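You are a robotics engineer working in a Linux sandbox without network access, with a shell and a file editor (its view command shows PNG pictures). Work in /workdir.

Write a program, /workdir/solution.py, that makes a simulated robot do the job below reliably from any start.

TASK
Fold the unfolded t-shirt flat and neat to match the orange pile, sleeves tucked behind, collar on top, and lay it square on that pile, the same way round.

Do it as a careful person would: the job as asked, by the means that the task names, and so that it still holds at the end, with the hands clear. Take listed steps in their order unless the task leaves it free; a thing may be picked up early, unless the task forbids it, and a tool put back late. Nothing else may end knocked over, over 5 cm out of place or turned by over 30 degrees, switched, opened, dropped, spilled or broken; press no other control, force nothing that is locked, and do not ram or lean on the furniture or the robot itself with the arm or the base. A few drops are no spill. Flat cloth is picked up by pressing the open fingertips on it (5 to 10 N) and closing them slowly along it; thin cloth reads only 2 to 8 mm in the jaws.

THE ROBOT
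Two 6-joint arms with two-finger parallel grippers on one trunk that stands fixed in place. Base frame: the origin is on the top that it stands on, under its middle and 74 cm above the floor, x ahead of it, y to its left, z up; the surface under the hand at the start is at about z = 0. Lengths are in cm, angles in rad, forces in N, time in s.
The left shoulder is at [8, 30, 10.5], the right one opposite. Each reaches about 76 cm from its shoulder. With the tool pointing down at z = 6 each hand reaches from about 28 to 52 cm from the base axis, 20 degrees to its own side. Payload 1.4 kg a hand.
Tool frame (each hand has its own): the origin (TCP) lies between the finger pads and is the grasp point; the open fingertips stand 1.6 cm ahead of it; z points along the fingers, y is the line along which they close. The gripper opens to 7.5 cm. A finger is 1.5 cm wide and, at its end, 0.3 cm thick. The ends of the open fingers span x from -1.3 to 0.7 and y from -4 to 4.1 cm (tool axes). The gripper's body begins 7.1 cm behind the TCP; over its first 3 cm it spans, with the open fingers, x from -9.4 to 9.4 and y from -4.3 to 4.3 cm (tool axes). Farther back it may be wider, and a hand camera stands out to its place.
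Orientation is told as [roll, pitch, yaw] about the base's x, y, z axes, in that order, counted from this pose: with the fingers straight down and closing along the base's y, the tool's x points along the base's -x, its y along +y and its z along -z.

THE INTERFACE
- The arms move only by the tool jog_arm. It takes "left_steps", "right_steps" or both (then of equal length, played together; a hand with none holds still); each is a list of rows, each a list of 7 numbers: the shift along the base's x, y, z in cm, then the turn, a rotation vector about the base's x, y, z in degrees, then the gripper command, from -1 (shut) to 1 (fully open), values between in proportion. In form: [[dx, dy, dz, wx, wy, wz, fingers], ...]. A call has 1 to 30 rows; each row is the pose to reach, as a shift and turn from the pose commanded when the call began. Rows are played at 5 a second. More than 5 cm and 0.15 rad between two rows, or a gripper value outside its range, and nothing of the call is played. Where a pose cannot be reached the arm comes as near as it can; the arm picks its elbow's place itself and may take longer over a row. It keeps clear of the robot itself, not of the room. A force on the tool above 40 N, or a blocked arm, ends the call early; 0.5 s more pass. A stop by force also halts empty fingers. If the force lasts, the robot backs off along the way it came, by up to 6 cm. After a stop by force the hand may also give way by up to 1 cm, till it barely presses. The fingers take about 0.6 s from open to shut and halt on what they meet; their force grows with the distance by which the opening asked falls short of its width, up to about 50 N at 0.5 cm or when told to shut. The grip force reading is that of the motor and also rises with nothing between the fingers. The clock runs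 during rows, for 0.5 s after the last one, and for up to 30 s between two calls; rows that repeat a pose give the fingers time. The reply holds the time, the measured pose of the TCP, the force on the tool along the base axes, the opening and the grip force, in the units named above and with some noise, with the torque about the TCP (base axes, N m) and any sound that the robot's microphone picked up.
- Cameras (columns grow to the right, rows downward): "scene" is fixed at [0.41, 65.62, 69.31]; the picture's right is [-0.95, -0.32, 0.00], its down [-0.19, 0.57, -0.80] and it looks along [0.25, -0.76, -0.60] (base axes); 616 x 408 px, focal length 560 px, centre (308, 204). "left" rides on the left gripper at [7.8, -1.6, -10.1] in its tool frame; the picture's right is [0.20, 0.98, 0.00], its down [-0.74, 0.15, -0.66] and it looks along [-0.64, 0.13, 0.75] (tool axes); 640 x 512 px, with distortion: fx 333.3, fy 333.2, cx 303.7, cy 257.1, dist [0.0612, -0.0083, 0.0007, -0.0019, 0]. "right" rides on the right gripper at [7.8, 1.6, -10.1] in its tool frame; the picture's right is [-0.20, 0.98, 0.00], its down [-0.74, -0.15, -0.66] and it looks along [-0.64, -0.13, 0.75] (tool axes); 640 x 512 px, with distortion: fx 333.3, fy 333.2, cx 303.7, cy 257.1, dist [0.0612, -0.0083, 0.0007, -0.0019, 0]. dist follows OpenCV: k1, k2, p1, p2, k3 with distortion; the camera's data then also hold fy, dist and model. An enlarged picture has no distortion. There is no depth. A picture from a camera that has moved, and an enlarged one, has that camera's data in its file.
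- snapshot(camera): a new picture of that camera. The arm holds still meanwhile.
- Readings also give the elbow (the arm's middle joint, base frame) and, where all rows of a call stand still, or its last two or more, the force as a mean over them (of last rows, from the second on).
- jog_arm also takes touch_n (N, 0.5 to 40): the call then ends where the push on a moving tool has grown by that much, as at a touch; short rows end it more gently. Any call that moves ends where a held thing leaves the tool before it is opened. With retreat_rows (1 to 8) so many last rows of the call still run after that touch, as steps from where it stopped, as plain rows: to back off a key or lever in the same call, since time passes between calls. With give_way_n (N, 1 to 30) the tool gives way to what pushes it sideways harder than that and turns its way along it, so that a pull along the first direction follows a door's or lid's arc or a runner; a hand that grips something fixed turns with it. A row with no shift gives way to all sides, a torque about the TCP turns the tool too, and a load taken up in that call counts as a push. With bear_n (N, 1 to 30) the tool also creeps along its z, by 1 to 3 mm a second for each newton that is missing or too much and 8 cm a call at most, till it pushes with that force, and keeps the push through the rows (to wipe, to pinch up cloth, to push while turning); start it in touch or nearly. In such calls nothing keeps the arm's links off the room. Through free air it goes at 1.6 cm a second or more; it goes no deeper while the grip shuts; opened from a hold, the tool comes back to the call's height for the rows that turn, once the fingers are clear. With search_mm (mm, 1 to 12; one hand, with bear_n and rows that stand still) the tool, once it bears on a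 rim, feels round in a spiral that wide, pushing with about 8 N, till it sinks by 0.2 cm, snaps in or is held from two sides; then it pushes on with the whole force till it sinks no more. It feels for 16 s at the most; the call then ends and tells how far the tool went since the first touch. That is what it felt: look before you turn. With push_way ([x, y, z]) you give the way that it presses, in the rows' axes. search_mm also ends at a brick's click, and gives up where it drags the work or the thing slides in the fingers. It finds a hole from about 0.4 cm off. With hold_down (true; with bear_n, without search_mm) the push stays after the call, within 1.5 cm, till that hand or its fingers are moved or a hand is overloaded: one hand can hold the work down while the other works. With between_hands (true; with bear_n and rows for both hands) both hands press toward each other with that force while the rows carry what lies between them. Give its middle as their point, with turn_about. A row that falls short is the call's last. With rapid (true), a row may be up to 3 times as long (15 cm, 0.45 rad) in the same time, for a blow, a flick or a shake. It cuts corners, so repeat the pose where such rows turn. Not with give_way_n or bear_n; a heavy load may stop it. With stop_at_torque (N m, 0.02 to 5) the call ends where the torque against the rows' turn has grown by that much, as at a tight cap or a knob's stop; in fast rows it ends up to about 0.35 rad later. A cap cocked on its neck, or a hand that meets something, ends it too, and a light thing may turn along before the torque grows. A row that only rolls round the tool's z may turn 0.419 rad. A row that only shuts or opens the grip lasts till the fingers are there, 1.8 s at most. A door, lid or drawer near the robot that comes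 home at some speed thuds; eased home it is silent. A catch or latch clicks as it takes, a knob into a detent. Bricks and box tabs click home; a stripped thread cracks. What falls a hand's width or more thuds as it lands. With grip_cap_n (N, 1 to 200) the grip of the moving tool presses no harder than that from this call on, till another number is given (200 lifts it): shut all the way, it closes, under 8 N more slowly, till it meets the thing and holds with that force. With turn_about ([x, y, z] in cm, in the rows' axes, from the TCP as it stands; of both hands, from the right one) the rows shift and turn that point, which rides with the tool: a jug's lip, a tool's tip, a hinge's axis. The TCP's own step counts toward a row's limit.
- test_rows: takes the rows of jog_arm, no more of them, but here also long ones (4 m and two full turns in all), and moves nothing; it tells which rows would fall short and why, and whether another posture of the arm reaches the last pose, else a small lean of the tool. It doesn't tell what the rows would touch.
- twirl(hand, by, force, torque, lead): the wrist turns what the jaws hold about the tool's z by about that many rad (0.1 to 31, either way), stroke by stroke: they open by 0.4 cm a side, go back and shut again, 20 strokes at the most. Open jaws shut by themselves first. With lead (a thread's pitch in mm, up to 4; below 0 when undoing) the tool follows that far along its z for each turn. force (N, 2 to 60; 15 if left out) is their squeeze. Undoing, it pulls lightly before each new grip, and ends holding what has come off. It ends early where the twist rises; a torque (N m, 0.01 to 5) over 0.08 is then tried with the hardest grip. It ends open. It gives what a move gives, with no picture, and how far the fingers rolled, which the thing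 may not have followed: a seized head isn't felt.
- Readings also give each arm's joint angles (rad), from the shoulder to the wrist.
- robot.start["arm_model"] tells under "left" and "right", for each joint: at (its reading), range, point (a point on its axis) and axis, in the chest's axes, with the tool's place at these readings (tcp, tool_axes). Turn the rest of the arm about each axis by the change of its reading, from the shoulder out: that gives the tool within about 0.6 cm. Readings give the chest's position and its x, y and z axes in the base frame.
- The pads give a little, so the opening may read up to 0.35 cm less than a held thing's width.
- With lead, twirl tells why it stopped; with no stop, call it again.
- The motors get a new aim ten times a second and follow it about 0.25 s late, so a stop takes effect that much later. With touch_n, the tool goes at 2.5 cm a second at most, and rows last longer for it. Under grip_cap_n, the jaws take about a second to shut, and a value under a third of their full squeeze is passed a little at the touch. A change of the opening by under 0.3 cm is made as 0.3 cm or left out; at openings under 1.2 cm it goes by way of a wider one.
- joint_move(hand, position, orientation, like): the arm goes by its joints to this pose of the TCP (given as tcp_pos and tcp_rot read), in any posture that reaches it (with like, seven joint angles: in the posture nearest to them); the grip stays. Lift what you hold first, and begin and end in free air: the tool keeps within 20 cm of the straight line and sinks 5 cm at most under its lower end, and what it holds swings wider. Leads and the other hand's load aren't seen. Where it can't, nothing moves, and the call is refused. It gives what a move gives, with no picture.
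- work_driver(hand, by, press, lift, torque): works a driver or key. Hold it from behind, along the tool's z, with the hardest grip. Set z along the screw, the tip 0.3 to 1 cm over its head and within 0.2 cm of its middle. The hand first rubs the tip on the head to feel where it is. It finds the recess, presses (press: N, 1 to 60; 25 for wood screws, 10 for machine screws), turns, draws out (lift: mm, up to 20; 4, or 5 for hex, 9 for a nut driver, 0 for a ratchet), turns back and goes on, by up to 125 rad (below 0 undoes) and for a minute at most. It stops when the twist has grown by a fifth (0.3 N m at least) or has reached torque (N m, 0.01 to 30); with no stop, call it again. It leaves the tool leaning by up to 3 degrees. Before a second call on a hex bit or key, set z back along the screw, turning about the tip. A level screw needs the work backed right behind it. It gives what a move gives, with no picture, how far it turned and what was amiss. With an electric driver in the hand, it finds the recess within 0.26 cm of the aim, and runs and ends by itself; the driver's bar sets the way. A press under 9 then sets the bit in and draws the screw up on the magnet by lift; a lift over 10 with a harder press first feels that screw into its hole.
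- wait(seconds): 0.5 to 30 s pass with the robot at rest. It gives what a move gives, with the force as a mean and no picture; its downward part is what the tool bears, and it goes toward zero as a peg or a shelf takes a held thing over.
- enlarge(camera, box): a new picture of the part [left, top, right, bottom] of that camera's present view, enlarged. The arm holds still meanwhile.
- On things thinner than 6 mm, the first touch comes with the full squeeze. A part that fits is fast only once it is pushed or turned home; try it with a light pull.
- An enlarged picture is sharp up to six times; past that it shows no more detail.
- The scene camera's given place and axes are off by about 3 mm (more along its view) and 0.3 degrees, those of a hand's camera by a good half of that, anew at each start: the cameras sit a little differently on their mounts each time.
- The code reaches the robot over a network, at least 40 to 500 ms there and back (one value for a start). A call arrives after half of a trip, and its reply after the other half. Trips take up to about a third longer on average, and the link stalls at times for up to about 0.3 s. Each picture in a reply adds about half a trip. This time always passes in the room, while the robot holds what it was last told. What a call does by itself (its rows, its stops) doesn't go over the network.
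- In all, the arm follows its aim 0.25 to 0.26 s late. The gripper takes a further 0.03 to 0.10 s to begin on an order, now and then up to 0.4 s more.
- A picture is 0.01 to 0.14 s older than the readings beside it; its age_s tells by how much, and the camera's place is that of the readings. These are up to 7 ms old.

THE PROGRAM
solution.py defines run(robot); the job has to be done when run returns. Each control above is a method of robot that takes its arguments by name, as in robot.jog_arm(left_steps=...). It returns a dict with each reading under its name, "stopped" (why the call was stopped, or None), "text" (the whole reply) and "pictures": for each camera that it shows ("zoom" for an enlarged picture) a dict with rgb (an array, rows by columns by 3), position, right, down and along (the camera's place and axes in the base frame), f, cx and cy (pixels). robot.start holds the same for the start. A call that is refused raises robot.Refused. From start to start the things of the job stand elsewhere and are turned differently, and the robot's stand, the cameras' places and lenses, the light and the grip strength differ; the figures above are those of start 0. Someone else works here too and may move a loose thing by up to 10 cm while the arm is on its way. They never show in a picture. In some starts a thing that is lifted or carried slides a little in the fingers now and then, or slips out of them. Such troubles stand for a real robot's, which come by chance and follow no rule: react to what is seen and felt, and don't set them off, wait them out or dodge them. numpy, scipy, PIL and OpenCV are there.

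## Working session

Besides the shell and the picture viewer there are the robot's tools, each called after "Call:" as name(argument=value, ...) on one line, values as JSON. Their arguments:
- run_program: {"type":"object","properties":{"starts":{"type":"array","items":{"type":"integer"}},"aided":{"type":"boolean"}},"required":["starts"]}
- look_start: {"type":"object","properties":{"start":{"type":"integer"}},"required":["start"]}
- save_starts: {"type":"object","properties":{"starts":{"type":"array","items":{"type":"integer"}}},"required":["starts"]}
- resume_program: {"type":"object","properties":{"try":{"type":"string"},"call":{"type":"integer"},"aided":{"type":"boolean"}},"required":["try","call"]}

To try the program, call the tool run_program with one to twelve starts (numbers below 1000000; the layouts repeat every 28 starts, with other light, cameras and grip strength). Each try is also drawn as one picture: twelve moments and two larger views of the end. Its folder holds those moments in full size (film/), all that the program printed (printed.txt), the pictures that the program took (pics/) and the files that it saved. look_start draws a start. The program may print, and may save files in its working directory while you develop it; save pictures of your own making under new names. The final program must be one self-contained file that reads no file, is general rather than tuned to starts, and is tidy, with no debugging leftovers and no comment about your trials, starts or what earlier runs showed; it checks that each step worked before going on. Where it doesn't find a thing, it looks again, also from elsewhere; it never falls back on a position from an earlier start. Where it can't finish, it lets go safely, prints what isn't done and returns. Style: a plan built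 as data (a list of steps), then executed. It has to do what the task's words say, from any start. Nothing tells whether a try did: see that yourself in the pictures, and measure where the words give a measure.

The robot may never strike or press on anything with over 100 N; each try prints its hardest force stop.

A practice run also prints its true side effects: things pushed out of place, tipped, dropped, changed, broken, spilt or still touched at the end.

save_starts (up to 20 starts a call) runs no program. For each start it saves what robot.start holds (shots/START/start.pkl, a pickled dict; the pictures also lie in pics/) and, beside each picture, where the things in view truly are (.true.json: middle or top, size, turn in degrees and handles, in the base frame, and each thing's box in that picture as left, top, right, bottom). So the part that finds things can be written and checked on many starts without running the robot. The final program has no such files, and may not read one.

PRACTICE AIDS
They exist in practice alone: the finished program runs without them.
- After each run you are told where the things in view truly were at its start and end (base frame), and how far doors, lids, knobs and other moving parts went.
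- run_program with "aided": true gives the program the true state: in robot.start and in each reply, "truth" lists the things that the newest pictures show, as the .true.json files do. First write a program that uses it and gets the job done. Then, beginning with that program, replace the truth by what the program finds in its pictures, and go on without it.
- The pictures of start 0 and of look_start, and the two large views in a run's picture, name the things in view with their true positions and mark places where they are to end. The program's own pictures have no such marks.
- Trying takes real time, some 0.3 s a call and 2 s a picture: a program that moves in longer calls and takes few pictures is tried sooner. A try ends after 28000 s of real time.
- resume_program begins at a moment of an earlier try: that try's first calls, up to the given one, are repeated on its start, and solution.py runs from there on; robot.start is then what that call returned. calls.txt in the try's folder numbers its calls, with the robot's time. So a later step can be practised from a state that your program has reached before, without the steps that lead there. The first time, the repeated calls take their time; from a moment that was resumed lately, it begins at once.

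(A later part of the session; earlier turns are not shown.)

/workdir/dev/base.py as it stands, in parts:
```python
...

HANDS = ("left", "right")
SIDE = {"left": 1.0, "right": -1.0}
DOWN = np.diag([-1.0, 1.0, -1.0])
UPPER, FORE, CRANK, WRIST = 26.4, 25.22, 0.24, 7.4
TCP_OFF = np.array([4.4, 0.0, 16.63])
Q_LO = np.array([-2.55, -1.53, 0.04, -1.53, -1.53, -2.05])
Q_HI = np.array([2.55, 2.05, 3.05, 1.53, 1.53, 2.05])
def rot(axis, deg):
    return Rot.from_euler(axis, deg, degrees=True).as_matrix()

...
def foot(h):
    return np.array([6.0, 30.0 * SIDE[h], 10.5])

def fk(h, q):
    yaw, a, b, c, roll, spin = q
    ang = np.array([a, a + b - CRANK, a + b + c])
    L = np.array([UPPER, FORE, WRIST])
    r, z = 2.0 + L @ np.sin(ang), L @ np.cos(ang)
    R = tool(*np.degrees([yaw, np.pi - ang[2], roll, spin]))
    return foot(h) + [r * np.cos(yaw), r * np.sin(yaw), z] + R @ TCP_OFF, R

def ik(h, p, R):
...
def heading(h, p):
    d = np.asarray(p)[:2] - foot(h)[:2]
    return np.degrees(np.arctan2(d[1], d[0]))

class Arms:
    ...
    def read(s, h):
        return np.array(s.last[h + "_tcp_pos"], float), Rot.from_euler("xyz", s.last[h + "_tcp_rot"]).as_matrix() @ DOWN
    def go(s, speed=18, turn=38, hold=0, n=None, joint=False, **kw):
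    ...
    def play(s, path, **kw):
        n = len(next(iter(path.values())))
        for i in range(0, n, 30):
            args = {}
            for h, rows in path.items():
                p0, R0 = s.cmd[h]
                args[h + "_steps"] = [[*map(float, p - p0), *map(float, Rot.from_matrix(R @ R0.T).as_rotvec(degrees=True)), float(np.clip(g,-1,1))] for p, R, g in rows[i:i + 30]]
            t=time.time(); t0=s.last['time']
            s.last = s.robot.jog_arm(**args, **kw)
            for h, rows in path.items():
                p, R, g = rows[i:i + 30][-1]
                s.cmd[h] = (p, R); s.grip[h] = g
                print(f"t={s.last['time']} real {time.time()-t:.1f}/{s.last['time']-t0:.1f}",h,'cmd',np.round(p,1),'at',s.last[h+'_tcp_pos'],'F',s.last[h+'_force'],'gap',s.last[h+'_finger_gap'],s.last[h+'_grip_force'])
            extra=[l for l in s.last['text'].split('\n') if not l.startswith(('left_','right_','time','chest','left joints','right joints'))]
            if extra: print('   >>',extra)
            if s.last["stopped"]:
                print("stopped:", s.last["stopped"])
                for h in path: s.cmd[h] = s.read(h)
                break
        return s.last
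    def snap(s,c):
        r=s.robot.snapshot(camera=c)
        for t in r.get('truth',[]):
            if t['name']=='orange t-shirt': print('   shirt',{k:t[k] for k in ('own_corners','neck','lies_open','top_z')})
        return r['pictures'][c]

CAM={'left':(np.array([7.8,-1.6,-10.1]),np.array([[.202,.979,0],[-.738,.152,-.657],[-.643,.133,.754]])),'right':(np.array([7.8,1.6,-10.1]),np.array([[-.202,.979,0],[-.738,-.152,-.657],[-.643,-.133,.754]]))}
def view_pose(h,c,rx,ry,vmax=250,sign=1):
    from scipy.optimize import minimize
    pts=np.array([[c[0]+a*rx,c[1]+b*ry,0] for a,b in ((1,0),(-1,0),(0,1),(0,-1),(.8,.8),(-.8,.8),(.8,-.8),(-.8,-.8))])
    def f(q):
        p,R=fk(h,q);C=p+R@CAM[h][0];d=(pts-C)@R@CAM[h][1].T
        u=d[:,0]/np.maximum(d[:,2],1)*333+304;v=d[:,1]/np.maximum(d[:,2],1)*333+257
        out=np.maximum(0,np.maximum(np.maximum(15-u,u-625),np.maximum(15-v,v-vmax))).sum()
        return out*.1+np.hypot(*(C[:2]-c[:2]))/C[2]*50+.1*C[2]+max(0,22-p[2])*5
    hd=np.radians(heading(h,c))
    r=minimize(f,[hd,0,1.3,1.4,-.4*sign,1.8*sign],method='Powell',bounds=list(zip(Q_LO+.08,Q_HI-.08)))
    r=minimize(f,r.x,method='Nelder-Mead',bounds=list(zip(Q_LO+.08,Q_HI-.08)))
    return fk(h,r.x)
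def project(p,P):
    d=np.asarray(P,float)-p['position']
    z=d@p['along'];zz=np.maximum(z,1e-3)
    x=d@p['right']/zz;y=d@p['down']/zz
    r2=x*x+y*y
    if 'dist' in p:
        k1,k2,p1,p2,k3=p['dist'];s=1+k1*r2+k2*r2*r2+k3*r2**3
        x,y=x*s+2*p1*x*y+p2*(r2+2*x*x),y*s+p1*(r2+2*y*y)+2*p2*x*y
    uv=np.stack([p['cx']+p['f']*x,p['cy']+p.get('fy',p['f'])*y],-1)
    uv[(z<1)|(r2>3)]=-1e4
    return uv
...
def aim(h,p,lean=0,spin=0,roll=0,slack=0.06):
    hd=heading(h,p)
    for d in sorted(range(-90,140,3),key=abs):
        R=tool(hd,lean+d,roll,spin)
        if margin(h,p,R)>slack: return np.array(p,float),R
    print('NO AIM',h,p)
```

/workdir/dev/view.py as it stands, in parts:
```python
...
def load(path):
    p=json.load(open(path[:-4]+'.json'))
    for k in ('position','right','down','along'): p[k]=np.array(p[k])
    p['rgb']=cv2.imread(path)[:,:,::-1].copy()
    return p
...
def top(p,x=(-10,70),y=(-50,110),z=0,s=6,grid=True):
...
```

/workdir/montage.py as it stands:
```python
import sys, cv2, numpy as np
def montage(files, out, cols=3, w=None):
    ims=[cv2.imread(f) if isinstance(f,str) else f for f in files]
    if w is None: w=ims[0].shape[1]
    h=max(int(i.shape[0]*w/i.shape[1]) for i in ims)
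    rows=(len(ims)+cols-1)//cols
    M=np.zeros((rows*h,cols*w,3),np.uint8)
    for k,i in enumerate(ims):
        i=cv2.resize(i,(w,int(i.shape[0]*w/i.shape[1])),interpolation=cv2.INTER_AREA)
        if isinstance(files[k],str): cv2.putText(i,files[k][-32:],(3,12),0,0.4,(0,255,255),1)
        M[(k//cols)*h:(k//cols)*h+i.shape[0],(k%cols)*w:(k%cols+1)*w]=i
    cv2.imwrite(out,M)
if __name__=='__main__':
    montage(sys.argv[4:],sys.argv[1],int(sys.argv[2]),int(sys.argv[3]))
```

Call:
run_program(starts=[1,9,17], aided=true)

```text
start 1: the program ran to its end; ended at 84 s after 66 calls; force stops 0; side effects: none; picture: runs/011_start1/film.png
truly, at the start (base frame, cm): orange t-shirt middle [21.1, -11.1, 3.9], its own corners (two of the hem, then the upper outer ends) [[24.1, -6.5, 0.5], [22.4, -12.8, 0.6], [21.4, -19.7, 0.5], [18.4, -3.6, 0.5]], the middle of its top edge [20.5, -16.6, 4.5], 17% lying open; green napkin middle [43.4, -27.8, 2.0], its own corners [[36.3, -36.6, 0.6], [50.9, -35.8, 0.6], [51.2, -22.2, 0.7], [35.4, -22.8, 0.5]], 27% lying open; napkin tub middle [43.3, -34.5, 3.0], turned -90.0 degrees; red napkin middle [43.3, -41.1, 2.0], its own corners [[35.5, -46.4, 2.3], [51.3, -47.0, 0.7], [51.2, -34.7, 0.5], [35.8, -34.8, 1.0]], 24% lying open; laundry tub middle [21.6, -11.1, 3.5], turned -102.0 degrees
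truly, at the end (base frame, cm): orange t-shirt middle [21.1, -11.1, 3.9], its own corners (two of the hem, then the upper outer ends) [[24.1, -6.5, 0.5], [22.4, -12.8, 0.6], [21.4, -19.7, 0.5], [18.4, -3.6, 0.5]], the middle of its top edge [20.5, -16.6, 4.5], 17% lying open; laundry tub middle [21.6, -11.1, 3.5], turned -102.0 degrees; green napkin middle [43.4, -27.8, 2.0], its own corners [[36.3, -36.6, 0.6], [50.9, -35.8, 0.6], [51.2, -22.2, 0.7], [35.4, -22.8, 0.5]], 27% lying open; napkin tub middle [43.3, -34.5, 3.0], turned -90.0 degrees
); short by 1.6 cm and 0.14 rad)']
t=45.7 real 0.5/0.9 left cmd [42.  8. 14.] at [1.31, 17.73, 8.54] F [0.8, 1.5, 0.0] gap 7.5 0.0
   >> ["left hand out of reach, approached as far as the arm can: row 1 (row 1: the arm would meet the robot's body; short by 1.7 cm and 0.105 rad)"]
t=46.6 real 0.5/0.9 left cmd [30. 12. 28.] at [1.22, 17.75, 8.55] F [0.5, -1.9, -0.6] gap 7.5 0.1
   >> ['left hand out of reach, approached as far as the arm can: row 1 (row 1: joint 4 at its end (1 is at the shoulder); short by 2.2 cm and 0.105 rad)']
t=47.6 real 0.6/1.0 left cmd [45. 15. 12.] at [2.26, 17.82, 7.81] F [-1.6, 0.5, 2.7] gap 7.5 0.0
   >> ["left hand out of reach, approached as far as the arm can: row 1 (row 1: the arm would meet the robot's body; short by 0.9 cm and 0.052 rad)", 'the left forearm leant on something, up to 5 N']
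t=48.5 real 0.8/0.9 left cmd [28. 18. 14.] at [1.1, 18.12, 8.0] F [1.2, -3.9, -0.2] gap 7.5 0.0
   >> ["left hand out of reach, approached as far as the arm can: row 1 (row 1: the arm would meet the robot's body; short by 0.6 cm and 0.035 rad)", 'the left forearm leant on something, up to 5 N']
t=49.4 real 0.7/0.9 left cmd [38. 35. 28.] at [1.74, 18.6, 8.5] F [0.1, -1.6, -1.2] gap 7.5 0.0
   >> ['left hand out of reach, approached as far as the arm can: row 1 (row 1: joint 4 at its end (1 is at the shoulder); short by 1.9 cm and 0.052 rad)']
t=51.1 real 1.0/1.7 right cmd [ 30. -18.  28.] at [29.89, -17.85, 27.99] F [1.2, 0.5, 3.3] gap 7.5 0.1
t=53.1 real 1.2/2.0 right cmd [ 32. -12.  28.] at [31.95, -12.03, 28.07] F [-1.2, -1.5, -2.7] gap 7.5 0.1
t=54.6 real 1.2/1.5 right cmd [ 34. -18.  28.] at [34.04, -18.14, 28.1] F [1.8, 2.3, 1.6] gap 7.5 0.1
t=57.1 real 1.4/2.5 right cmd [36. -8. 28.] at [36.03, -8.19, 28.0] F [-1.3, -0.4, -1.8] gap 7.5 0.1
t=58.6 real 0.8/1.5 right cmd [36. -0. 22.] at [36.1, -0.05, 22.04] F [-3.3, -3.0, -3.8] gap 7.5 0.1
t=60.3 real 0.9/1.7 right cmd [36. -0. 22.] at [36.07, 0.03, 21.96] F [1.4, 1.6, 1.1] gap 7.5 0.0
t=63.4 real 1.5/3.1 right cmd [40. -0. 18.] at [39.97, -0.03, 18.03] F [-5.1, -6.2, -4.2] gap 7.5 0.1
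t=68.2 real 2.4/4.8 right cmd [40. -2. 20.] at [39.97, -1.99, 19.93] F [3.9, 2.1, 1.8] gap 7.5 0.1
t=74.7 real 3.3/6.5 right cmd [29.2 -3.3 32.5] at [29.22, -3.35, 32.51] F [1.0, -0.7, -2.1] gap 7.5 0.1
t=81.4 real 3.1/6.7 right cmd [30.1 -6.5 29.6] at [30.1, -6.57, 29.51] F [0.3, 0.1, -0.8] gap 7.5 0.1
t=83.4 real 1.3/2.0 right cmd [34.1 -7.1 32.3] at [34.12, -7.14, 32.25] F [0.4, 0.4, 0.9] gap 7.5 0.0

start 9: the program ran to its end; ended at 87 s after 66 calls; force stops 0; side effects: none; picture: runs/011_start9/film.png
truly, at the start (base frame, cm): orange t-shirt middle [20.4, -12.6, 3.9], its own corners (two of the hem, then the upper outer ends) [[22.9, -7.7, 0.5], [21.9, -14.1, 0.6], [21.8, -21.1, 0.5], [16.8, -5.5, 0.5]], the middle of its top edge [20.6, -18.1, 4.5], 17% lying open; green napkin middle [43.4, -27.8, 2.0], its own corners [[36.3, -36.6, 0.6], [50.9, -35.8, 0.6], [51.2, -22.2, 0.7], [35.4, -22.8, 0.5]], 27% lying open; napkin tub middle [43.3, -34.5, 3.0], turned -90.0 degrees; red napkin middle [43.3, -41.1, 2.0], its own corners [[35.5, -46.4, 2.3], [51.3, -47.0, 0.7], [51.2, -34.7, 0.5], [35.8, -34.8, 1.0]], 24% lying open; laundry tub middle [20.9, -12.5, 3.5], turned -95.0 degrees
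truly, at the end (base frame, cm): orange t-shirt middle [20.4, -12.6, 3.9], its own corners (two of the hem, then the upper outer ends) [[22.9, -7.7, 0.5], [21.9, -14.1, 0.6], [21.8, -21.1, 0.5], [16.8, -5.5, 0.5]], the middle of its top edge [20.6, -18.1, 4.5], 17% lying open; laundry tub middle [20.9, -12.5, 3.5], turned -95.0 degrees; green napkin middle [43.4, -27.8, 2.0], its own corners [[36.3, -36.6, 0.6], [50.9, -35.8, 0.6], [51.2, -22.2, 0.7], [35.4, -22.8, 0.5]], 27% lying open; napkin tub middle [43.3, -34.5, 3.0], turned -90.0 degrees; folded orange t-shirt middle [19.4, 52.8, 3.1], turned -104.0 degrees; folded orange t-shirt middle [20.4, 52.7, 1.0], turned -107.0 degrees
ach, approached as far as the arm can: row 4 (row 4: the arm would meet the robot's body; short by 1.1 cm and 0.105 rad)"]
t=46.7 real 0.5/1.0 left cmd [42.  8. 14.] at [0.74, 18.6, 8.01] F [0.5, 2.2, 0.1] gap 7.51 0.1
   >> ["left hand out of reach, approached as far as the arm can: row 1 (row 1: the arm would meet the robot's body; short by 1.7 cm and 0.105 rad)"]
t=47.6 real 0.6/0.9 left cmd [30. 12. 28.] at [-0.06, 18.99, 9.39] F [-0.2, -2.5, 0.0] gap 7.51 0.1
   >> ['left hand out of reach, approached as far as the arm can: row 1 (row 1: joint 4 at its end (1 is at the shoulder); short by 0.7 cm and 0.035 rad)']
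t=48.8 real 0.8/1.2 left cmd [45. 15. 12.] at [2.42, 19.31, 7.5] F [0.4, 0.3, 1.6] gap 7.51 0.1
   >> ["left hand out of reach, approached as far as the arm can: row 2 (row 2: the arm would meet the robot's body; short by 1.3 cm and 0.07 rad)"]
t=51.0 real 1.4/2.2 left cmd [28. 18. 14.] at [-9.53, 21.73, 9.29] F [-0.3, -2.3, 0.9] gap 7.51 0.1
   >> ["left hand out of reach, approached as far as the arm can: row 7 (row 7: the arm would meet the robot's body; short by 1.3 cm and 0.087 rad)"]
t=52.0 real 0.6/1.0 left cmd [38. 35. 28.] at [-9.53, 21.74, 9.29] F [-0.9, -2.9, 0.5] gap 7.51 0.0
   >> ["left hand out of reach, approached as far as the arm can: row 1 (row 1: the arm would meet the robot's body; short by 2.8 cm and 0.087 rad)"]
t=53.8 real 1.2/1.8 right cmd [ 30. -18.  28.] at [29.82, -17.89, 27.97] F [1.8, 1.4, 2.0] gap 7.51 0.0
t=55.7 real 1.2/1.9 right cmd [ 32. -12.  28.] at [31.88, -11.94, 27.94] F [-1.2, -1.5, -1.7] gap 7.51 0.0
t=57.3 real 0.9/1.6 right cmd [ 34. -18.  28.] at [33.95, -17.94, 27.84] F [1.2, 1.2, 2.5] gap 7.51 0.0
t=59.9 real 1.4/2.6 right cmd [36. -8. 28.] at [35.93, -8.07, 28.01] F [3.3, 1.4, 3.5] gap 7.51 0.1
t=61.4 real 0.9/1.5 right cmd [36. -0. 22.] at [35.85, 0.05, 22.05] F [-3.7, -3.6, -3.9] gap 7.51 0.0
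t=63.2 real 1.0/1.8 right cmd [36. -0. 22.] at [35.94, 0.02, 21.97] F [0.9, 2.4, 1.4] gap 7.51 0.0
t=66.4 real 1.7/3.2 right cmd [40. -0. 18.] at [40.05, 0.02, 18.08] F [-2.4, -3.5, -3.0] gap 7.51 0.1
t=71.1 real 2.6/4.7 right cmd [40. -2. 20.] at [40.03, -2.02, 19.89] F [5.9, 3.8, 4.1] gap 7.51 0.1
t=77.7 real 3.2/6.6 right cmd [29.2 -3.3 32.5] at [29.23, -3.27, 32.54] F [0.4, 1.8, 1.8] gap 7.51 0.0
t=84.5 real 3.3/6.8 right cmd [30.1 -6.5 29.6] at [30.17, -6.44, 29.53] F [-2.9, -1.4, -5.0] gap 7.51 0.0
t=86.5 real 1.4/2.0 right cmd [34.1 -7.1 32.3] at [34.07, -7.16, 32.22] F [2.7, 2.3, 4.0] gap 7.51 0.1

start 17: the program ran to its end; ended at 88 s after 66 calls; force stops 0; side effects: none; picture: runs/011_start17/film.png
truly, at the start (base frame, cm): orange t-shirt middle [22.4, -13.2, 3.9], its own corners (two of the hem, then the upper outer ends) [[25.1, -8.3, 0.5], [23.8, -14.8, 0.6], [23.5, -21.7, 0.5], [19.1, -5.9, 0.5]], the middle of its top edge [22.4, -18.6, 4.5], 17% lying open; green napkin middle [43.4, -27.8, 2.0], its own corners [[36.3, -36.6, 0.6], [50.9, -35.8, 0.6], [51.2, -22.2, 0.7], [35.4, -22.8, 0.5]], 27% lying open; napkin tub middle [43.3, -34.5, 3.0], turned -90.0 degrees; red napkin middle [43.3, -41.1, 2.0], its own corners [[35.5, -46.4, 2.3], [51.3, -47.0, 0.7], [51.2, -34.7, 0.5], [35.8, -34.8, 1.0]], 24% lying open; laundry tub middle [22.9, -13.1, 3.5], turned -97.0 degrees; folded orange t-shirt middle [21.8, 50.8, 3.1], turned -64.0 degrees; folded orange t-shirt middle [22.5, 51.4, 1.0], turned -67.0 degrees
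truly, at the end (base frame, cm): orange t-shirt middle [22.4, -13.2, 3.9], its own corners (two of the hem, then the upper outer ends) [[25.1, -8.3, 0.5], [23.8, -14.8, 0.6], [23.5, -21.7, 0.5], [19.1, -5.9, 0.5]], the middle of its top edge [22.4, -18.6, 4.5], 17% lying open; laundry tub middle [22.9, -13.1, 3.5], turned -97.0 degrees; green napkin middle [43.4, -27.8, 2.0], its own corners [[36.3, -36.6, 0.6], [50.9, -35.8, 0.6], [51.2, -22.2, 0.7], [35.4, -22.8, 0.5]], 27% lying open; folded orange t-shirt middle [21.8, 50.8, 3.1], turned -64.0 degrees; folded orange t-shirt middle [22.5, 51.4, 1.0], turned -67.0 degrees; napkin tub middle [43.3, -34.5, 3.0], turned -90.0 degrees
f reach, approached as far as the arm can: row 3 (row 3: the arm would meet the robot's body; short by 0.6 cm and 0.052 rad)"]
t=47.2 real 0.5/1.0 left cmd [42.  8. 14.] at [-0.33, 18.78, 7.48] F [1.2, 0.8, -0.3] gap 7.5 0.0
   >> ["left hand out of reach, approached as far as the arm can: row 1 (row 1: the arm would meet the robot's body; short by 1.7 cm and 0.105 rad)"]
t=48.4 real 0.7/1.2 left cmd [30. 12. 28.] at [-2.63, 19.63, 11.0] F [1.9, -2.9, 0.8] gap 7.5 0.0
   >> ['left hand out of reach, approached as far as the arm can: row 2 (row 2: joint 4 at its end (1 is at the shoulder); short by 0.7 cm and 0.035 rad)']
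t=50.0 real 0.9/1.6 left cmd [45. 15. 12.] at [3.35, 20.37, 6.01] F [-0.3, 1.8, 0.6] gap 7.5 0.0
   >> ["left hand out of reach, approached as far as the arm can: row 4 (row 4: the arm would meet the robot's body; short by 1.9 cm and 0.087 rad)"]
t=52.0 real 1.3/2.0 left cmd [28. 18. 14.] at [-6.3, 22.29, 7.64] F [1.2, -2.3, 0.3] gap 7.5 0.1
   >> ["left hand out of reach, approached as far as the arm can: row 6 (row 6: the arm would meet the robot's body; short by 2.1 cm and 0.122 rad)"]
t=53.0 real 0.6/1.0 left cmd [38. 35. 28.] at [-6.3, 22.3, 7.64] F [0.7, -1.8, 0.3] gap 7.5 0.1
   >> ["left hand out of reach, approached as far as the arm can: row 1 (row 1: the arm would meet the robot's body; short by 3.0 cm and 0.087 rad)"]
t=54.8 real 1.1/1.8 right cmd [ 30. -18.  28.] at [29.91, -17.95, 27.98] F [-0.7, -0.4, -3.9] gap 7.5 0.1
t=56.9 real 1.1/2.1 right cmd [ 32. -12.  28.] at [31.89, -11.92, 27.96] F [-2.5, -1.9, -4.7] gap 7.5 0.1
t=58.5 real 0.8/1.6 right cmd [ 34. -18.  28.] at [34.07, -17.96, 27.98] F [0.2, 0.7, -0.7] gap 7.5 0.1
t=61.1 real 1.5/2.6 right cmd [36. -8. 28.] at [36.06, -8.1, 27.99] F [-0.3, -1.1, -0.3] gap 7.5 0.2
t=62.6 real 1.0/1.5 right cmd [36. -0. 22.] at [35.91, -0.0, 22.01] F [-2.5, -3.1, -2.3] gap 7.5 0.1
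t=64.5 real 1.5/1.9 right cmd [36. -0. 22.] at [35.9, 0.04, 22.03] F [-1.3, -1.9, -1.2] gap 7.5 0.1
t=67.7 real 1.7/3.2 right cmd [40. -0. 18.] at [40.03, 0.05, 18.04] F [-1.9, -3.6, -2.3] gap 7.5 0.1
t=72.5 real 2.5/4.8 right cmd [40. -2. 20.] at [39.98, -1.95, 19.98] F [0.8, 2.5, 0.7] gap 7.5 0.0
t=79.0 real 3.2/6.5 right cmd [29.2 -3.3 32.5] at [29.12, -3.36, 32.48] F [1.2, -3.3, -4.2] gap 7.5 0.1
t=85.8 real 3.5/6.8 right cmd [30.1 -6.5 29.6] at [30.14, -6.52, 29.52] F [-1.8, -1.4, -3.5] gap 7.5 0.1
t=87.9 real 1.2/2.1 right cmd [34.1 -7.1 32.3] at [34.14, -7.08, 32.23] F [-2.4, 0.4, -4.4] gap 7.5 0.0
```

```bash
cd /workdir; ls -la --time-style=full-iso runs/01[1-9]*/ | grep -v '^d' | head -40
```

```text
runs/011_start1/:
total 1320
-rw-r--r--  1 agent agent    1205 1970-01-01 00:00:00.000000000 +0000 calls.txt
-rw-r--r--  1 agent agent 1244233 1970-01-01 00:00:00.000000000 +0000 film.png
-rw-r--r--  1 agent agent   63913 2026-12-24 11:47:26.979395142 +0000 log.pkl
-rw-r--r--  1 agent agent    6630 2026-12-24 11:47:26.172343711 +0000 printed.txt
-rw-r--r--  1 agent agent    8763 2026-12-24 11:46:09.955562805 +0000 solution.py

runs/011_start17/:
total 1376
-rw-r--r--  1 agent agent    1205 1970-01-01 00:00:00.000000000 +0000 calls.txt
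-rw-r--r--  1 agent agent 1296997 1970-01-01 00:00:00.000000000 +0000 film.png
-rw-r--r--  1 agent agent   68530 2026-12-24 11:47:30.435394987 +0000 log.pkl
-rw-r--r--  1 agent agent    6524 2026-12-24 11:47:29.577792415 +0000 printed.txt
-rw-r--r--  1 agent agent    8763 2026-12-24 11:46:07.399069327 +0000 solution.py

runs/011_start9/:
total 1420
-rw-r--r--  1 agent agent    1205 1970-01-01 00:00:00.000000000 +0000 calls.txt
-rw-r--r--  1 agent agent 1336850 1970-01-01 00:00:00.000000000 +0000 film.png
-rw-r--r--  1 agent agent   71266 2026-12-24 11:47:29.023395051 +0000 log.pkl
-rw-r--r--  1 agent agent    6563 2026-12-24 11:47:28.171395089 +0000 printed.txt
-rw-r--r--  1 agent agent    8763 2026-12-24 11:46:08.811665139 +0000 solution.py
```

```bash
cd /workdir; grep -n -m2 -B2 'out of reach' runs/011_start1/printed.txt | cut -c1-220; cat > dev/calib1.py <<'E'
import sys; sys.path.insert(0,'/workdir/dev')
from base import *
from scipy.optimize import least_squares
def corners(t):
    s=np.array(t['size'])/2
    C=np.array([[a,b,c] for a in (-1,1) for b in (-1,1) for c in (-1,1)])*s
    return C@rot('z',t['yaw']).T+t['centre']
S=pickle.load(open('shots/27/start.pkl','rb'))
for t in json.load(open('shots/27/pics/000_scene.true.json'))['things']:
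    if 'size' in t and 'box' in t:
        uv=project(S['pictures']['scene'],corners(t));print(t['name'],t['box'],uv.min(0).round(),uv.max(0).round())
log=pickle.load(open('runs/011_start1/log.pkl','rb'))
for e in log[:8]+log[-10:]:
    p=e['pic']
    print(e['hand'],e['read'][0])
    for t in e['truth']:
        if 'size' in t and 'box' in t:
            uv=project(p,corners(t));print('    ',t['name'][:8],t['box'],uv.min(0).round(),uv.max(0).round())
E
python3 dev/calib1.py
```

```text
8-t=26.8 real 0.9/1.5 left cmd [29.5 15.1 41.7] at [29.5, 15.06, 41.74] F [0.8, -0.7, 3.9] gap 7.5 0.0
9-t=32.1 real 3.0/5.3 left cmd [ 4.3 37.  10.3] at [-2.38, 23.33, 7.97] F [0.7, 0.2, -0.2] gap 7.5 0.1
10:   >> ["left hand out of reach, approached as far as the arm can: row 23 (row 23: the arm would meet the robot's body; short by 1.3 cm and 0.07 rad)"]
11-t=32.9 real 0.8/0.8 left cmd [12.9 39.1 15.5] at [-2.39, 23.33, 7.97] F [1.0, 1.3, 0.1] gap 7.5 0.1
12:   >> ["left hand out of reach, approached as far as the arm can: row 1 (row 1: the arm would meet the robot's body; short by 2.0 cm and 0.122 rad)"]
napkin tub [339, 210, 411, 308] [342. 209.] [419. 328.]
laundry tub [239, 146, 326, 268] [240. 144.] [330. 269.]
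left [26.62 10.94 39.61]
left [15.75 -2.17 37.81]
left [31.55  8.79 36.71]
left [29.5  15.06 41.74]
left [-2.39 23.33  7.97]
left [-2.57 23.25  7.72]
left [-2.96 23.1   7.08]
left [-2.92 23.08  7.05]
right [ 29.89 -17.85  27.99]
right [ 31.95 -12.03  28.07]
right [ 34.04 -18.14  28.1 ]
right [36.03 -8.19 28.  ]
right [36.1  -0.05 22.04]
right [3.607e+01 3.000e-02 2.196e+01]
right [ 3.997e+01 -3.000e-02  1.803e+01]
right [39.97 -1.99 19.93]
right [29.22 -3.35 32.51]
right [34.12 -7.14 32.25]
```

```bash
cd /workdir; python3 - <<'E'
s=open('dev/base.py').read()
s=s.replace('''                print(f"t=''','''                log(f"t=''')
s=s.replace("if extra: print('   >>',extra)","extra=[l for l in extra if not l.startswith(('hardest','stops so'))]\n            if extra: print('   >>',s.last['time'],extra)")
s=s.replace('''            if s.last["stopped"]:
                print("stopped:", s.last["stopped"])''','''            if s.last["stopped"] or 'out of reach' in s.last['text']:''')
s=s.replace("print('   shirt'","log('   shirt'")
s=s.replace("HANDS = (","def log(*a):\n    with open('log.txt','a') as f: print(*a,file=f)\nHANDS = (",1)
i=s.index('def view_pose');j=s.index('def project')
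s=s[:i]+'''def fk_many(h,Q):
    ang=np.stack([Q[:,1],Q[:,1]+Q[:,2]-CRANK,Q[:,1]+Q[:,2]+Q[:,3]],1);L=np.array([UPPER,FORE,WRIST])
    r,z=2+np.sin(ang)@L,np.cos(ang)@L
    R=(Rot.from_euler('z',Q[:,0])*Rot.from_euler('YXZ',np.c_[ang[:,2]-np.pi,Q[:,4],Q[:,5]])).as_matrix()@DOWN
    return foot(h)+np.c_[r*np.cos(Q[:,0]),r*np.sin(Q[:,0]),z]+R@TCP_OFF,R
def view_pose(h,c,rx,ry,vmax=230,sign=1):
    pts=np.array([[c[0]+a*rx,c[1]+b*ry,0] for a,b in ((1,0),(-1,0),(0,1),(0,-1),(.8,.8),(-.8,.8),(.8,-.8),(-.8,-.8))])
    rng=np.random.default_rng(0)
    mean=np.array([np.radians(heading(h,c)),0,1.3,1.4,-.4*sign,1.5*sign]);sd=np.array([.6,.3,.4,.2,.5,.6])
    for it in range(14):
        Q=np.clip(mean+sd*rng.standard_normal((1000,6)),Q_LO+.08,Q_HI-.08)
        Q[:,1]=np.maximum(Q[:,1],-.35)
        p,R=fk_many(h,Q);C=p+R@CAM[h][0];d=(pts[None]-C[:,None])@R@CAM[h][1].T
        zz=np.maximum(d[...,2],1);u=d[...,0]/zz*333+304;v=d[...,1]/zz*333+257
        out=np.maximum(0,np.maximum(np.maximum(15-u,u-625),np.maximum(15-v,v-vmax))).sum(1)
        f=out*.1+np.hypot(*(C[:,:2]-c[:2]).T)/np.maximum(C[:,2],1)*50+.1*C[:,2]+np.maximum(0,22-p[:,2])*5+np.maximum(0,20-np.hypot(*(p-foot(h))[:,:2].T))*5
        best=Q[np.argsort(f)[:60]];mean=best.mean(0);sd=best.std(0)*1.2+1e-3
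    return fk(h,best[0])
'''+s[j:]
open('dev/base.py','w').write(s)
E
python3 - <<'E'
import sys; sys.path.insert(0,'/workdir/dev')
from base import *
for h,c,r,s in [('left',(38,10),22,1),('left',(38,10),22,-1),('left',(38,25),28,1),('left',(38,25),28,-1),('left',(25,55),18,1),('left',(25,55),18,-1),('right',(38,5),22,1),('right',(38,5),22,-1)]:
    p,R=view_pose(h,np.array(c,float),r,r,sign=s);print(h,c,ik(h,p,R).round(2),p.round(),(p+R@CAM[h][0]).round())
E
cat dev/base.py > solution.py; cat >> solution.py <<'E'

def run(robot):
    a=Arms(robot)
    L='left';Rr='right'
    LOG=[]
    def shot(h):
        r=robot.snapshot(camera=h)
        LOG.append(dict(hand=h,pic=r['pictures'][h],truth=r['truth'],last={k:v for k,v in a.last.items() if k not in('pictures','truth')}))
    a.go(left=aim(L,[30,50,38],60),right=aim(Rr,[38,-32,38],60),joint=True)
    shot('scene')
    for b in ([0,0,330,220],[286,0,616,220],[0,188,330,408],[286,188,616,408]):
        LOG.append(dict(hand='zoom',pic=robot.enlarge(camera='scene',box=b)['pictures']['zoom']))
    P=[view_pose(L,np.array(c,float),r,r,sign=s) for c,r,s in [((30,-10),22,1),((38,10),28,1),((38,10),15,1),((45,25),15,1)]]
    P+=[aim(L,p,l,s) for p,l,s in [((35,20,18),10,80),((35,20,18),10,0),((42,15,18),20,0),((30,12,28),40,0),((36,8,28),60,0),((22,10,16),0,0),((38,5,18),20,-30),((42,8,14),20,-60),((45,15,12),15,-90)]]
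    P+=[view_pose(L,np.array(c,float),r,r,sign=s) for c,r,s in [((30,-10),22,-1),((38,10),22,-1)]]
    for p in P:
        a.go(left=p,joint=True,hold=1,speed=22);shot(L)
    a.go(left=aim(L,[38,35,28],30),joint=True)
    P=[aim(Rr,p,l,s) for p,l,s in [((30,-18,28),35,0),((34,-18,28),35,60),((36,-8,28),50,0),((36,0,22),30,0),((36,0,22),60,0),((40,0,18),20,70),((40,-2,20),20,-70)]]
    P+=[view_pose(Rr,np.array(c,float),r,r,sign=s) for c,r,s in [((32,-5),22,-1),((38,5),22,-1),((38,0),22,1)]]
    for p in P:
        a.go(right=p,joint=True,hold=1,speed=22);shot(Rr)
    pickle.dump(LOG,open('log.pkl','wb'))
E
```

```text
left (38, 10) [-0.13 -0.14  1.2   1.45 -0.33  1.97] [36. 17. 37.] [32. 14. 49.]
left (38, 10) [-1.04 -0.08  1.3   1.45  0.52 -1.97] [32.  9. 34.] [31. 13. 46.]
left (38, 25) [ 0.27 -0.17  1.4   1.45 -0.43  1.97] [37. 28. 33.] [36. 26. 45.]
left (38, 25) [-0.92 -0.35  1.74  1.45  0.71 -1.97] [31. 20. 29.] [29. 22. 42.]
left (25, 55) [ 1.31 -0.16  1.34  1.45 -0.23  1.96] [21. 58. 32.] [25. 55. 45.]
left (25, 55) [ 0.47 -0.08  1.39  1.45  0.42 -1.97] [29. 54. 30.] [25. 55. 42.]
right (38, 5) [ 1.68 -0.13  1.23  1.45 -0.75  1.97] [17. -0. 40.] [16. -6. 52.]
right (38, 5) [ 0.32 -0.04  1.07  1.45  0.4  -1.97] [ 34. -10.  39.] [30. -9. 51.]
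```

Call:
run_program(starts=[2,18,27], aided=true)

```text
start 2: the program ran to its end; ended at 90 s after 58 calls; force stops 0; side effects: none; picture: runs/012_start2/film.png
truly, at the start (base frame, cm): orange t-shirt middle [21.1, -25.0, 3.9], its own corners (two of the hem, then the upper outer ends) [[23.8, -20.2, 0.5], [22.6, -26.6, 0.6], [22.3, -33.6, 0.5], [17.8, -17.8, 0.5]], the middle of its top edge [21.2, -30.5, 4.5], 17% lying open; green napkin middle [43.4, -37.8, 2.0], its own corners [[36.3, -46.6, 0.6], [50.9, -45.8, 0.6], [51.2, -32.2, 0.7], [35.4, -32.8, 0.5]], 27% lying open; napkin tub middle [43.3, -44.5, 3.0], turned -90.0 degrees; laundry tub middle [21.7, -25.0, 3.5], turned -96.0 degrees; red napkin middle [43.3, -51.1, 2.0], its own corners [[35.5, -56.4, 2.3], [51.3, -57.0, 0.7], [51.2, -44.7, 0.5], [35.8, -44.8, 1.0]], 24% lying open; towel tub middle [43.3, 67.5, 3.0], turned -90.0 degrees; blue tea towel middle [43.7, 67.7, 2.0], its own corners [[51.2, 58.5, 1.2], [47.4, 78.1, 0.5], [35.8, 77.5, 2.2], [35.4, 58.4, 4.4]], 25% lying open
truly, at the end (base frame, cm): orange t-shirt middle [21.1, -25.0, 3.9], its own corners (two of the hem, then the upper outer ends) [[23.8, -20.2, 0.5], [22.6, -26.6, 0.6], [22.3, -33.6, 0.5], [17.8, -17.8, 0.5]], the middle of its top edge [21.2, -30.5, 4.5], 17% lying open; folded orange t-shirt middle [18.6, 51.6, 3.1], turned -93.0 degrees; folded orange t-shirt middle [19.6, 51.6, 1.0], turned -96.0 degrees; blue tea towel middle [43.7, 67.7, 2.0], its own corners [[51.2, 58.5, 1.2], [47.4, 78.1, 0.5], [35.8, 77.5, 2.2], [35.4, 58.4, 4.4]], 25% lying open; towel tub middle [43.3, 67.5, 3.0], turned -90.0 degrees; laundry tub middle [21.7, -25.0, 3.5], turned -96.0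 degrees

start 18: the program ran to its end; ended at 91 s after 58 calls; force stops 0; side effects: none; picture: runs/012_start18/film.png
truly, at the start (base frame, cm): orange t-shirt middle [21.9, -25.2, 3.9], its own corners (two of the hem, then the upper outer ends) [[23.2, -19.9, 0.5], [23.7, -26.4, 0.6], [25.1, -33.2, 0.5], [16.9, -19.1, 0.5]], the middle of its top edge [23.3, -30.5, 4.5], 17% lying open; green napkin middle [43.4, -37.8, 2.0], its own corners [[36.3, -46.6, 0.6], [50.9, -45.8, 0.6], [51.2, -32.2, 0.7], [35.4, -32.8, 0.5]], 27% lying open; napkin tub middle [43.3, -44.5, 3.0], turned -90.0 degrees; folded orange t-shirt middle [27.1, 41.3, 3.1], turned -90.0 degrees; folded orange t-shirt middle [28.1, 41.6, 1.0], turned -93.0 degrees; laundry tub middle [22.4, -25.1, 3.5], turned -82.0 degrees; red napkin middle [43.3, -51.1, 2.0], its own corners [[35.5, -56.4, 2.3], [51.3, -57.0, 0.7], [51.2, -44.7, 0.5], [35.8, -44.8, 1.0]], 24% lying open; towel tub middle [43.3, 67.5, 3.0], turned -90.0 degrees; blue tea towel middle [43.7, 67.7, 2.0], its own corners [[51.2, 58.5, 1.2], [47.4, 78.1, 0.5], [35.8, 77.5, 2.2], [35.4, 58.4, 4.4]], 25% lying open
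truly, at the end (base frame, cm): orange t-shirt middle [21.9, -25.2, 3.9], its own corners (two of the hem, then the upper outer ends) [[23.2, -19.9, 0.5], [23.7, -26.4, 0.6], [25.1, -33.2, 0.5], [16.9, -19.1, 0.5]], the middle of its top edge [23.3, -30.5, 4.5], 17% lying open; folded orange t-shirt middle [27.1, 41.3, 3.1], turned -90.0 degrees; folded orange t-shirt middle [28.1, 41.6, 1.0], turned -93.0 degrees; blue tea towel middle [43.7, 67.7, 2.0], its own corners [[51.2, 58.5, 1.2], [47.4, 78.1, 0.5], [35.8, 77.5, 2.2], [35.4, 58.4, 4.4]], 25% lying open; towel tub middle [43.3, 67.5, 3.0], turned -90.0 degrees; laundry tub middle [22.4, -25.1, 3.5], turned -82.0 degrees

start 27: the program ran to its end; ended at 72 s after 58 calls; force stops 0; side effects: none; picture: runs/012_start27/film.png
truly, at the start (base frame, cm): orange t-shirt middle [20.2, -8.1, 3.9], its own corners (two of the hem, then the upper outer ends) [[21.4, -2.8, 0.5], [22.0, -9.3, 0.6], [23.6, -16.1, 0.5], [15.0, -2.1, 0.5]], the middle of its top edge [21.6, -13.5, 4.5], 17% lying open; red napkin middle [43.3, -31.1, 2.0], its own corners [[35.5, -36.4, 2.3], [51.3, -37.0, 0.7], [51.2, -24.7, 0.5], [35.8, -24.8, 1.0]], 24% lying open; napkin tub middle [43.3, -24.5, 3.0], turned -90.0 degrees; green napkin middle [43.4, -17.8, 2.0], its own corners [[36.3, -26.6, 0.6], [50.9, -25.8, 0.6], [51.2, -12.2, 0.7], [35.4, -12.8, 0.5]], 27% lying open; laundry tub middle [20.6, -8.0, 3.5], turned -81.0 degrees
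truly, at the end (base frame, cm): orange t-shirt middle [20.2, -8.1, 3.9], its own corners (two of the hem, then the upper outer ends) [[21.4, -2.8, 0.5], [22.0, -9.3, 0.6], [23.6, -16.1, 0.5], [15.0, -2.1, 0.5]], the middle of its top edge [21.6, -13.5, 4.5], 17% lying open; laundry tub middle [20.6, -8.0, 3.5], turned -81.0 degrees
```

```bash
cd /workdir; cat > dev/calib2.py <<'E'
import sys; sys.path.insert(0,'/workdir/dev'); sys.path.insert(0,'/workdir')
from view import *
from montage import montage
import pickle
L=pickle.load(open(sys.argv[1]+'/log.pkl','rb'))
ims=[top(e['pic'],x=(-10,75),y=(-50,60),s=3.4) for e in L[:1]+L[5:]]
montage(ims[:20],'/tmp/m.png',5)
E
python3 dev/calib2.py runs/012_start2
```

```text
(no output)
```

View /tmp/m.png

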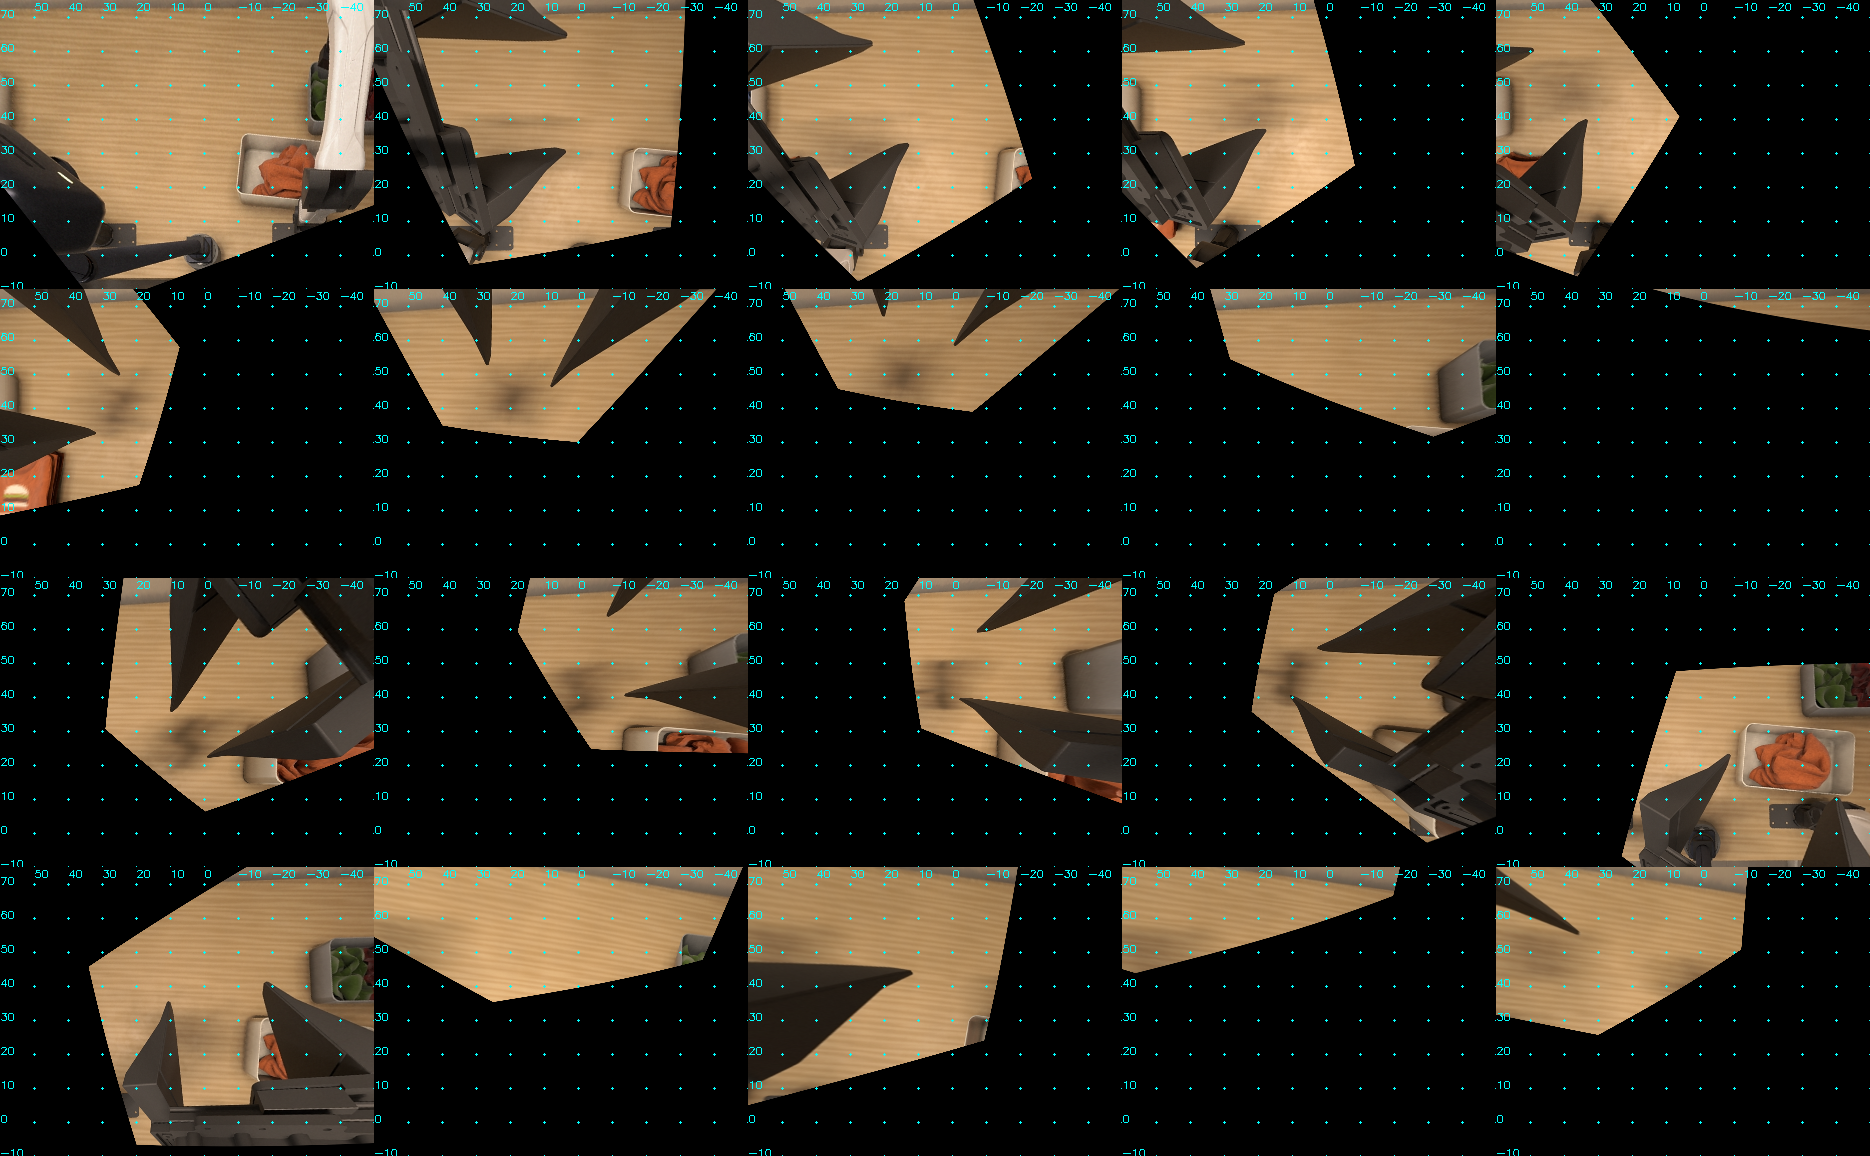

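```bash
cd /workdir; cat > dev/calib3.py <<'E'
import sys; sys.path.insert(0,'/workdir/dev'); sys.path.insert(0,'/workdir')
from view import *
from montage import montage
import pickle
L=pickle.load(open(sys.argv[1]+'/log.pkl','rb'))
L2=pickle.load(open(sys.argv[2]+'/log.pkl','rb'))
def hp(im):
    g=np.log(im.astype(np.float32).mean(2)+5)
    h=cv2.GaussianBlur(g,(0,0),1.2)-cv2.GaussianBlur(g,(0,0),14)
    return cv2.cvtColor(np.clip(128+h*1800,0,255).astype(np.uint8),cv2.COLOR_GRAY2BGR)
ims=[hp(top(e['pic'],x=(10,75),y=(-30,50),s=7,grid=False)) for e in (L[0],L[1],L[5],L[6],L2[0],L2[5])]
montage(ims,'/tmp/m.png',3)
E
python3 dev/calib3.py runs/012_start2 runs/012_start18
```

```text
(no output)
```

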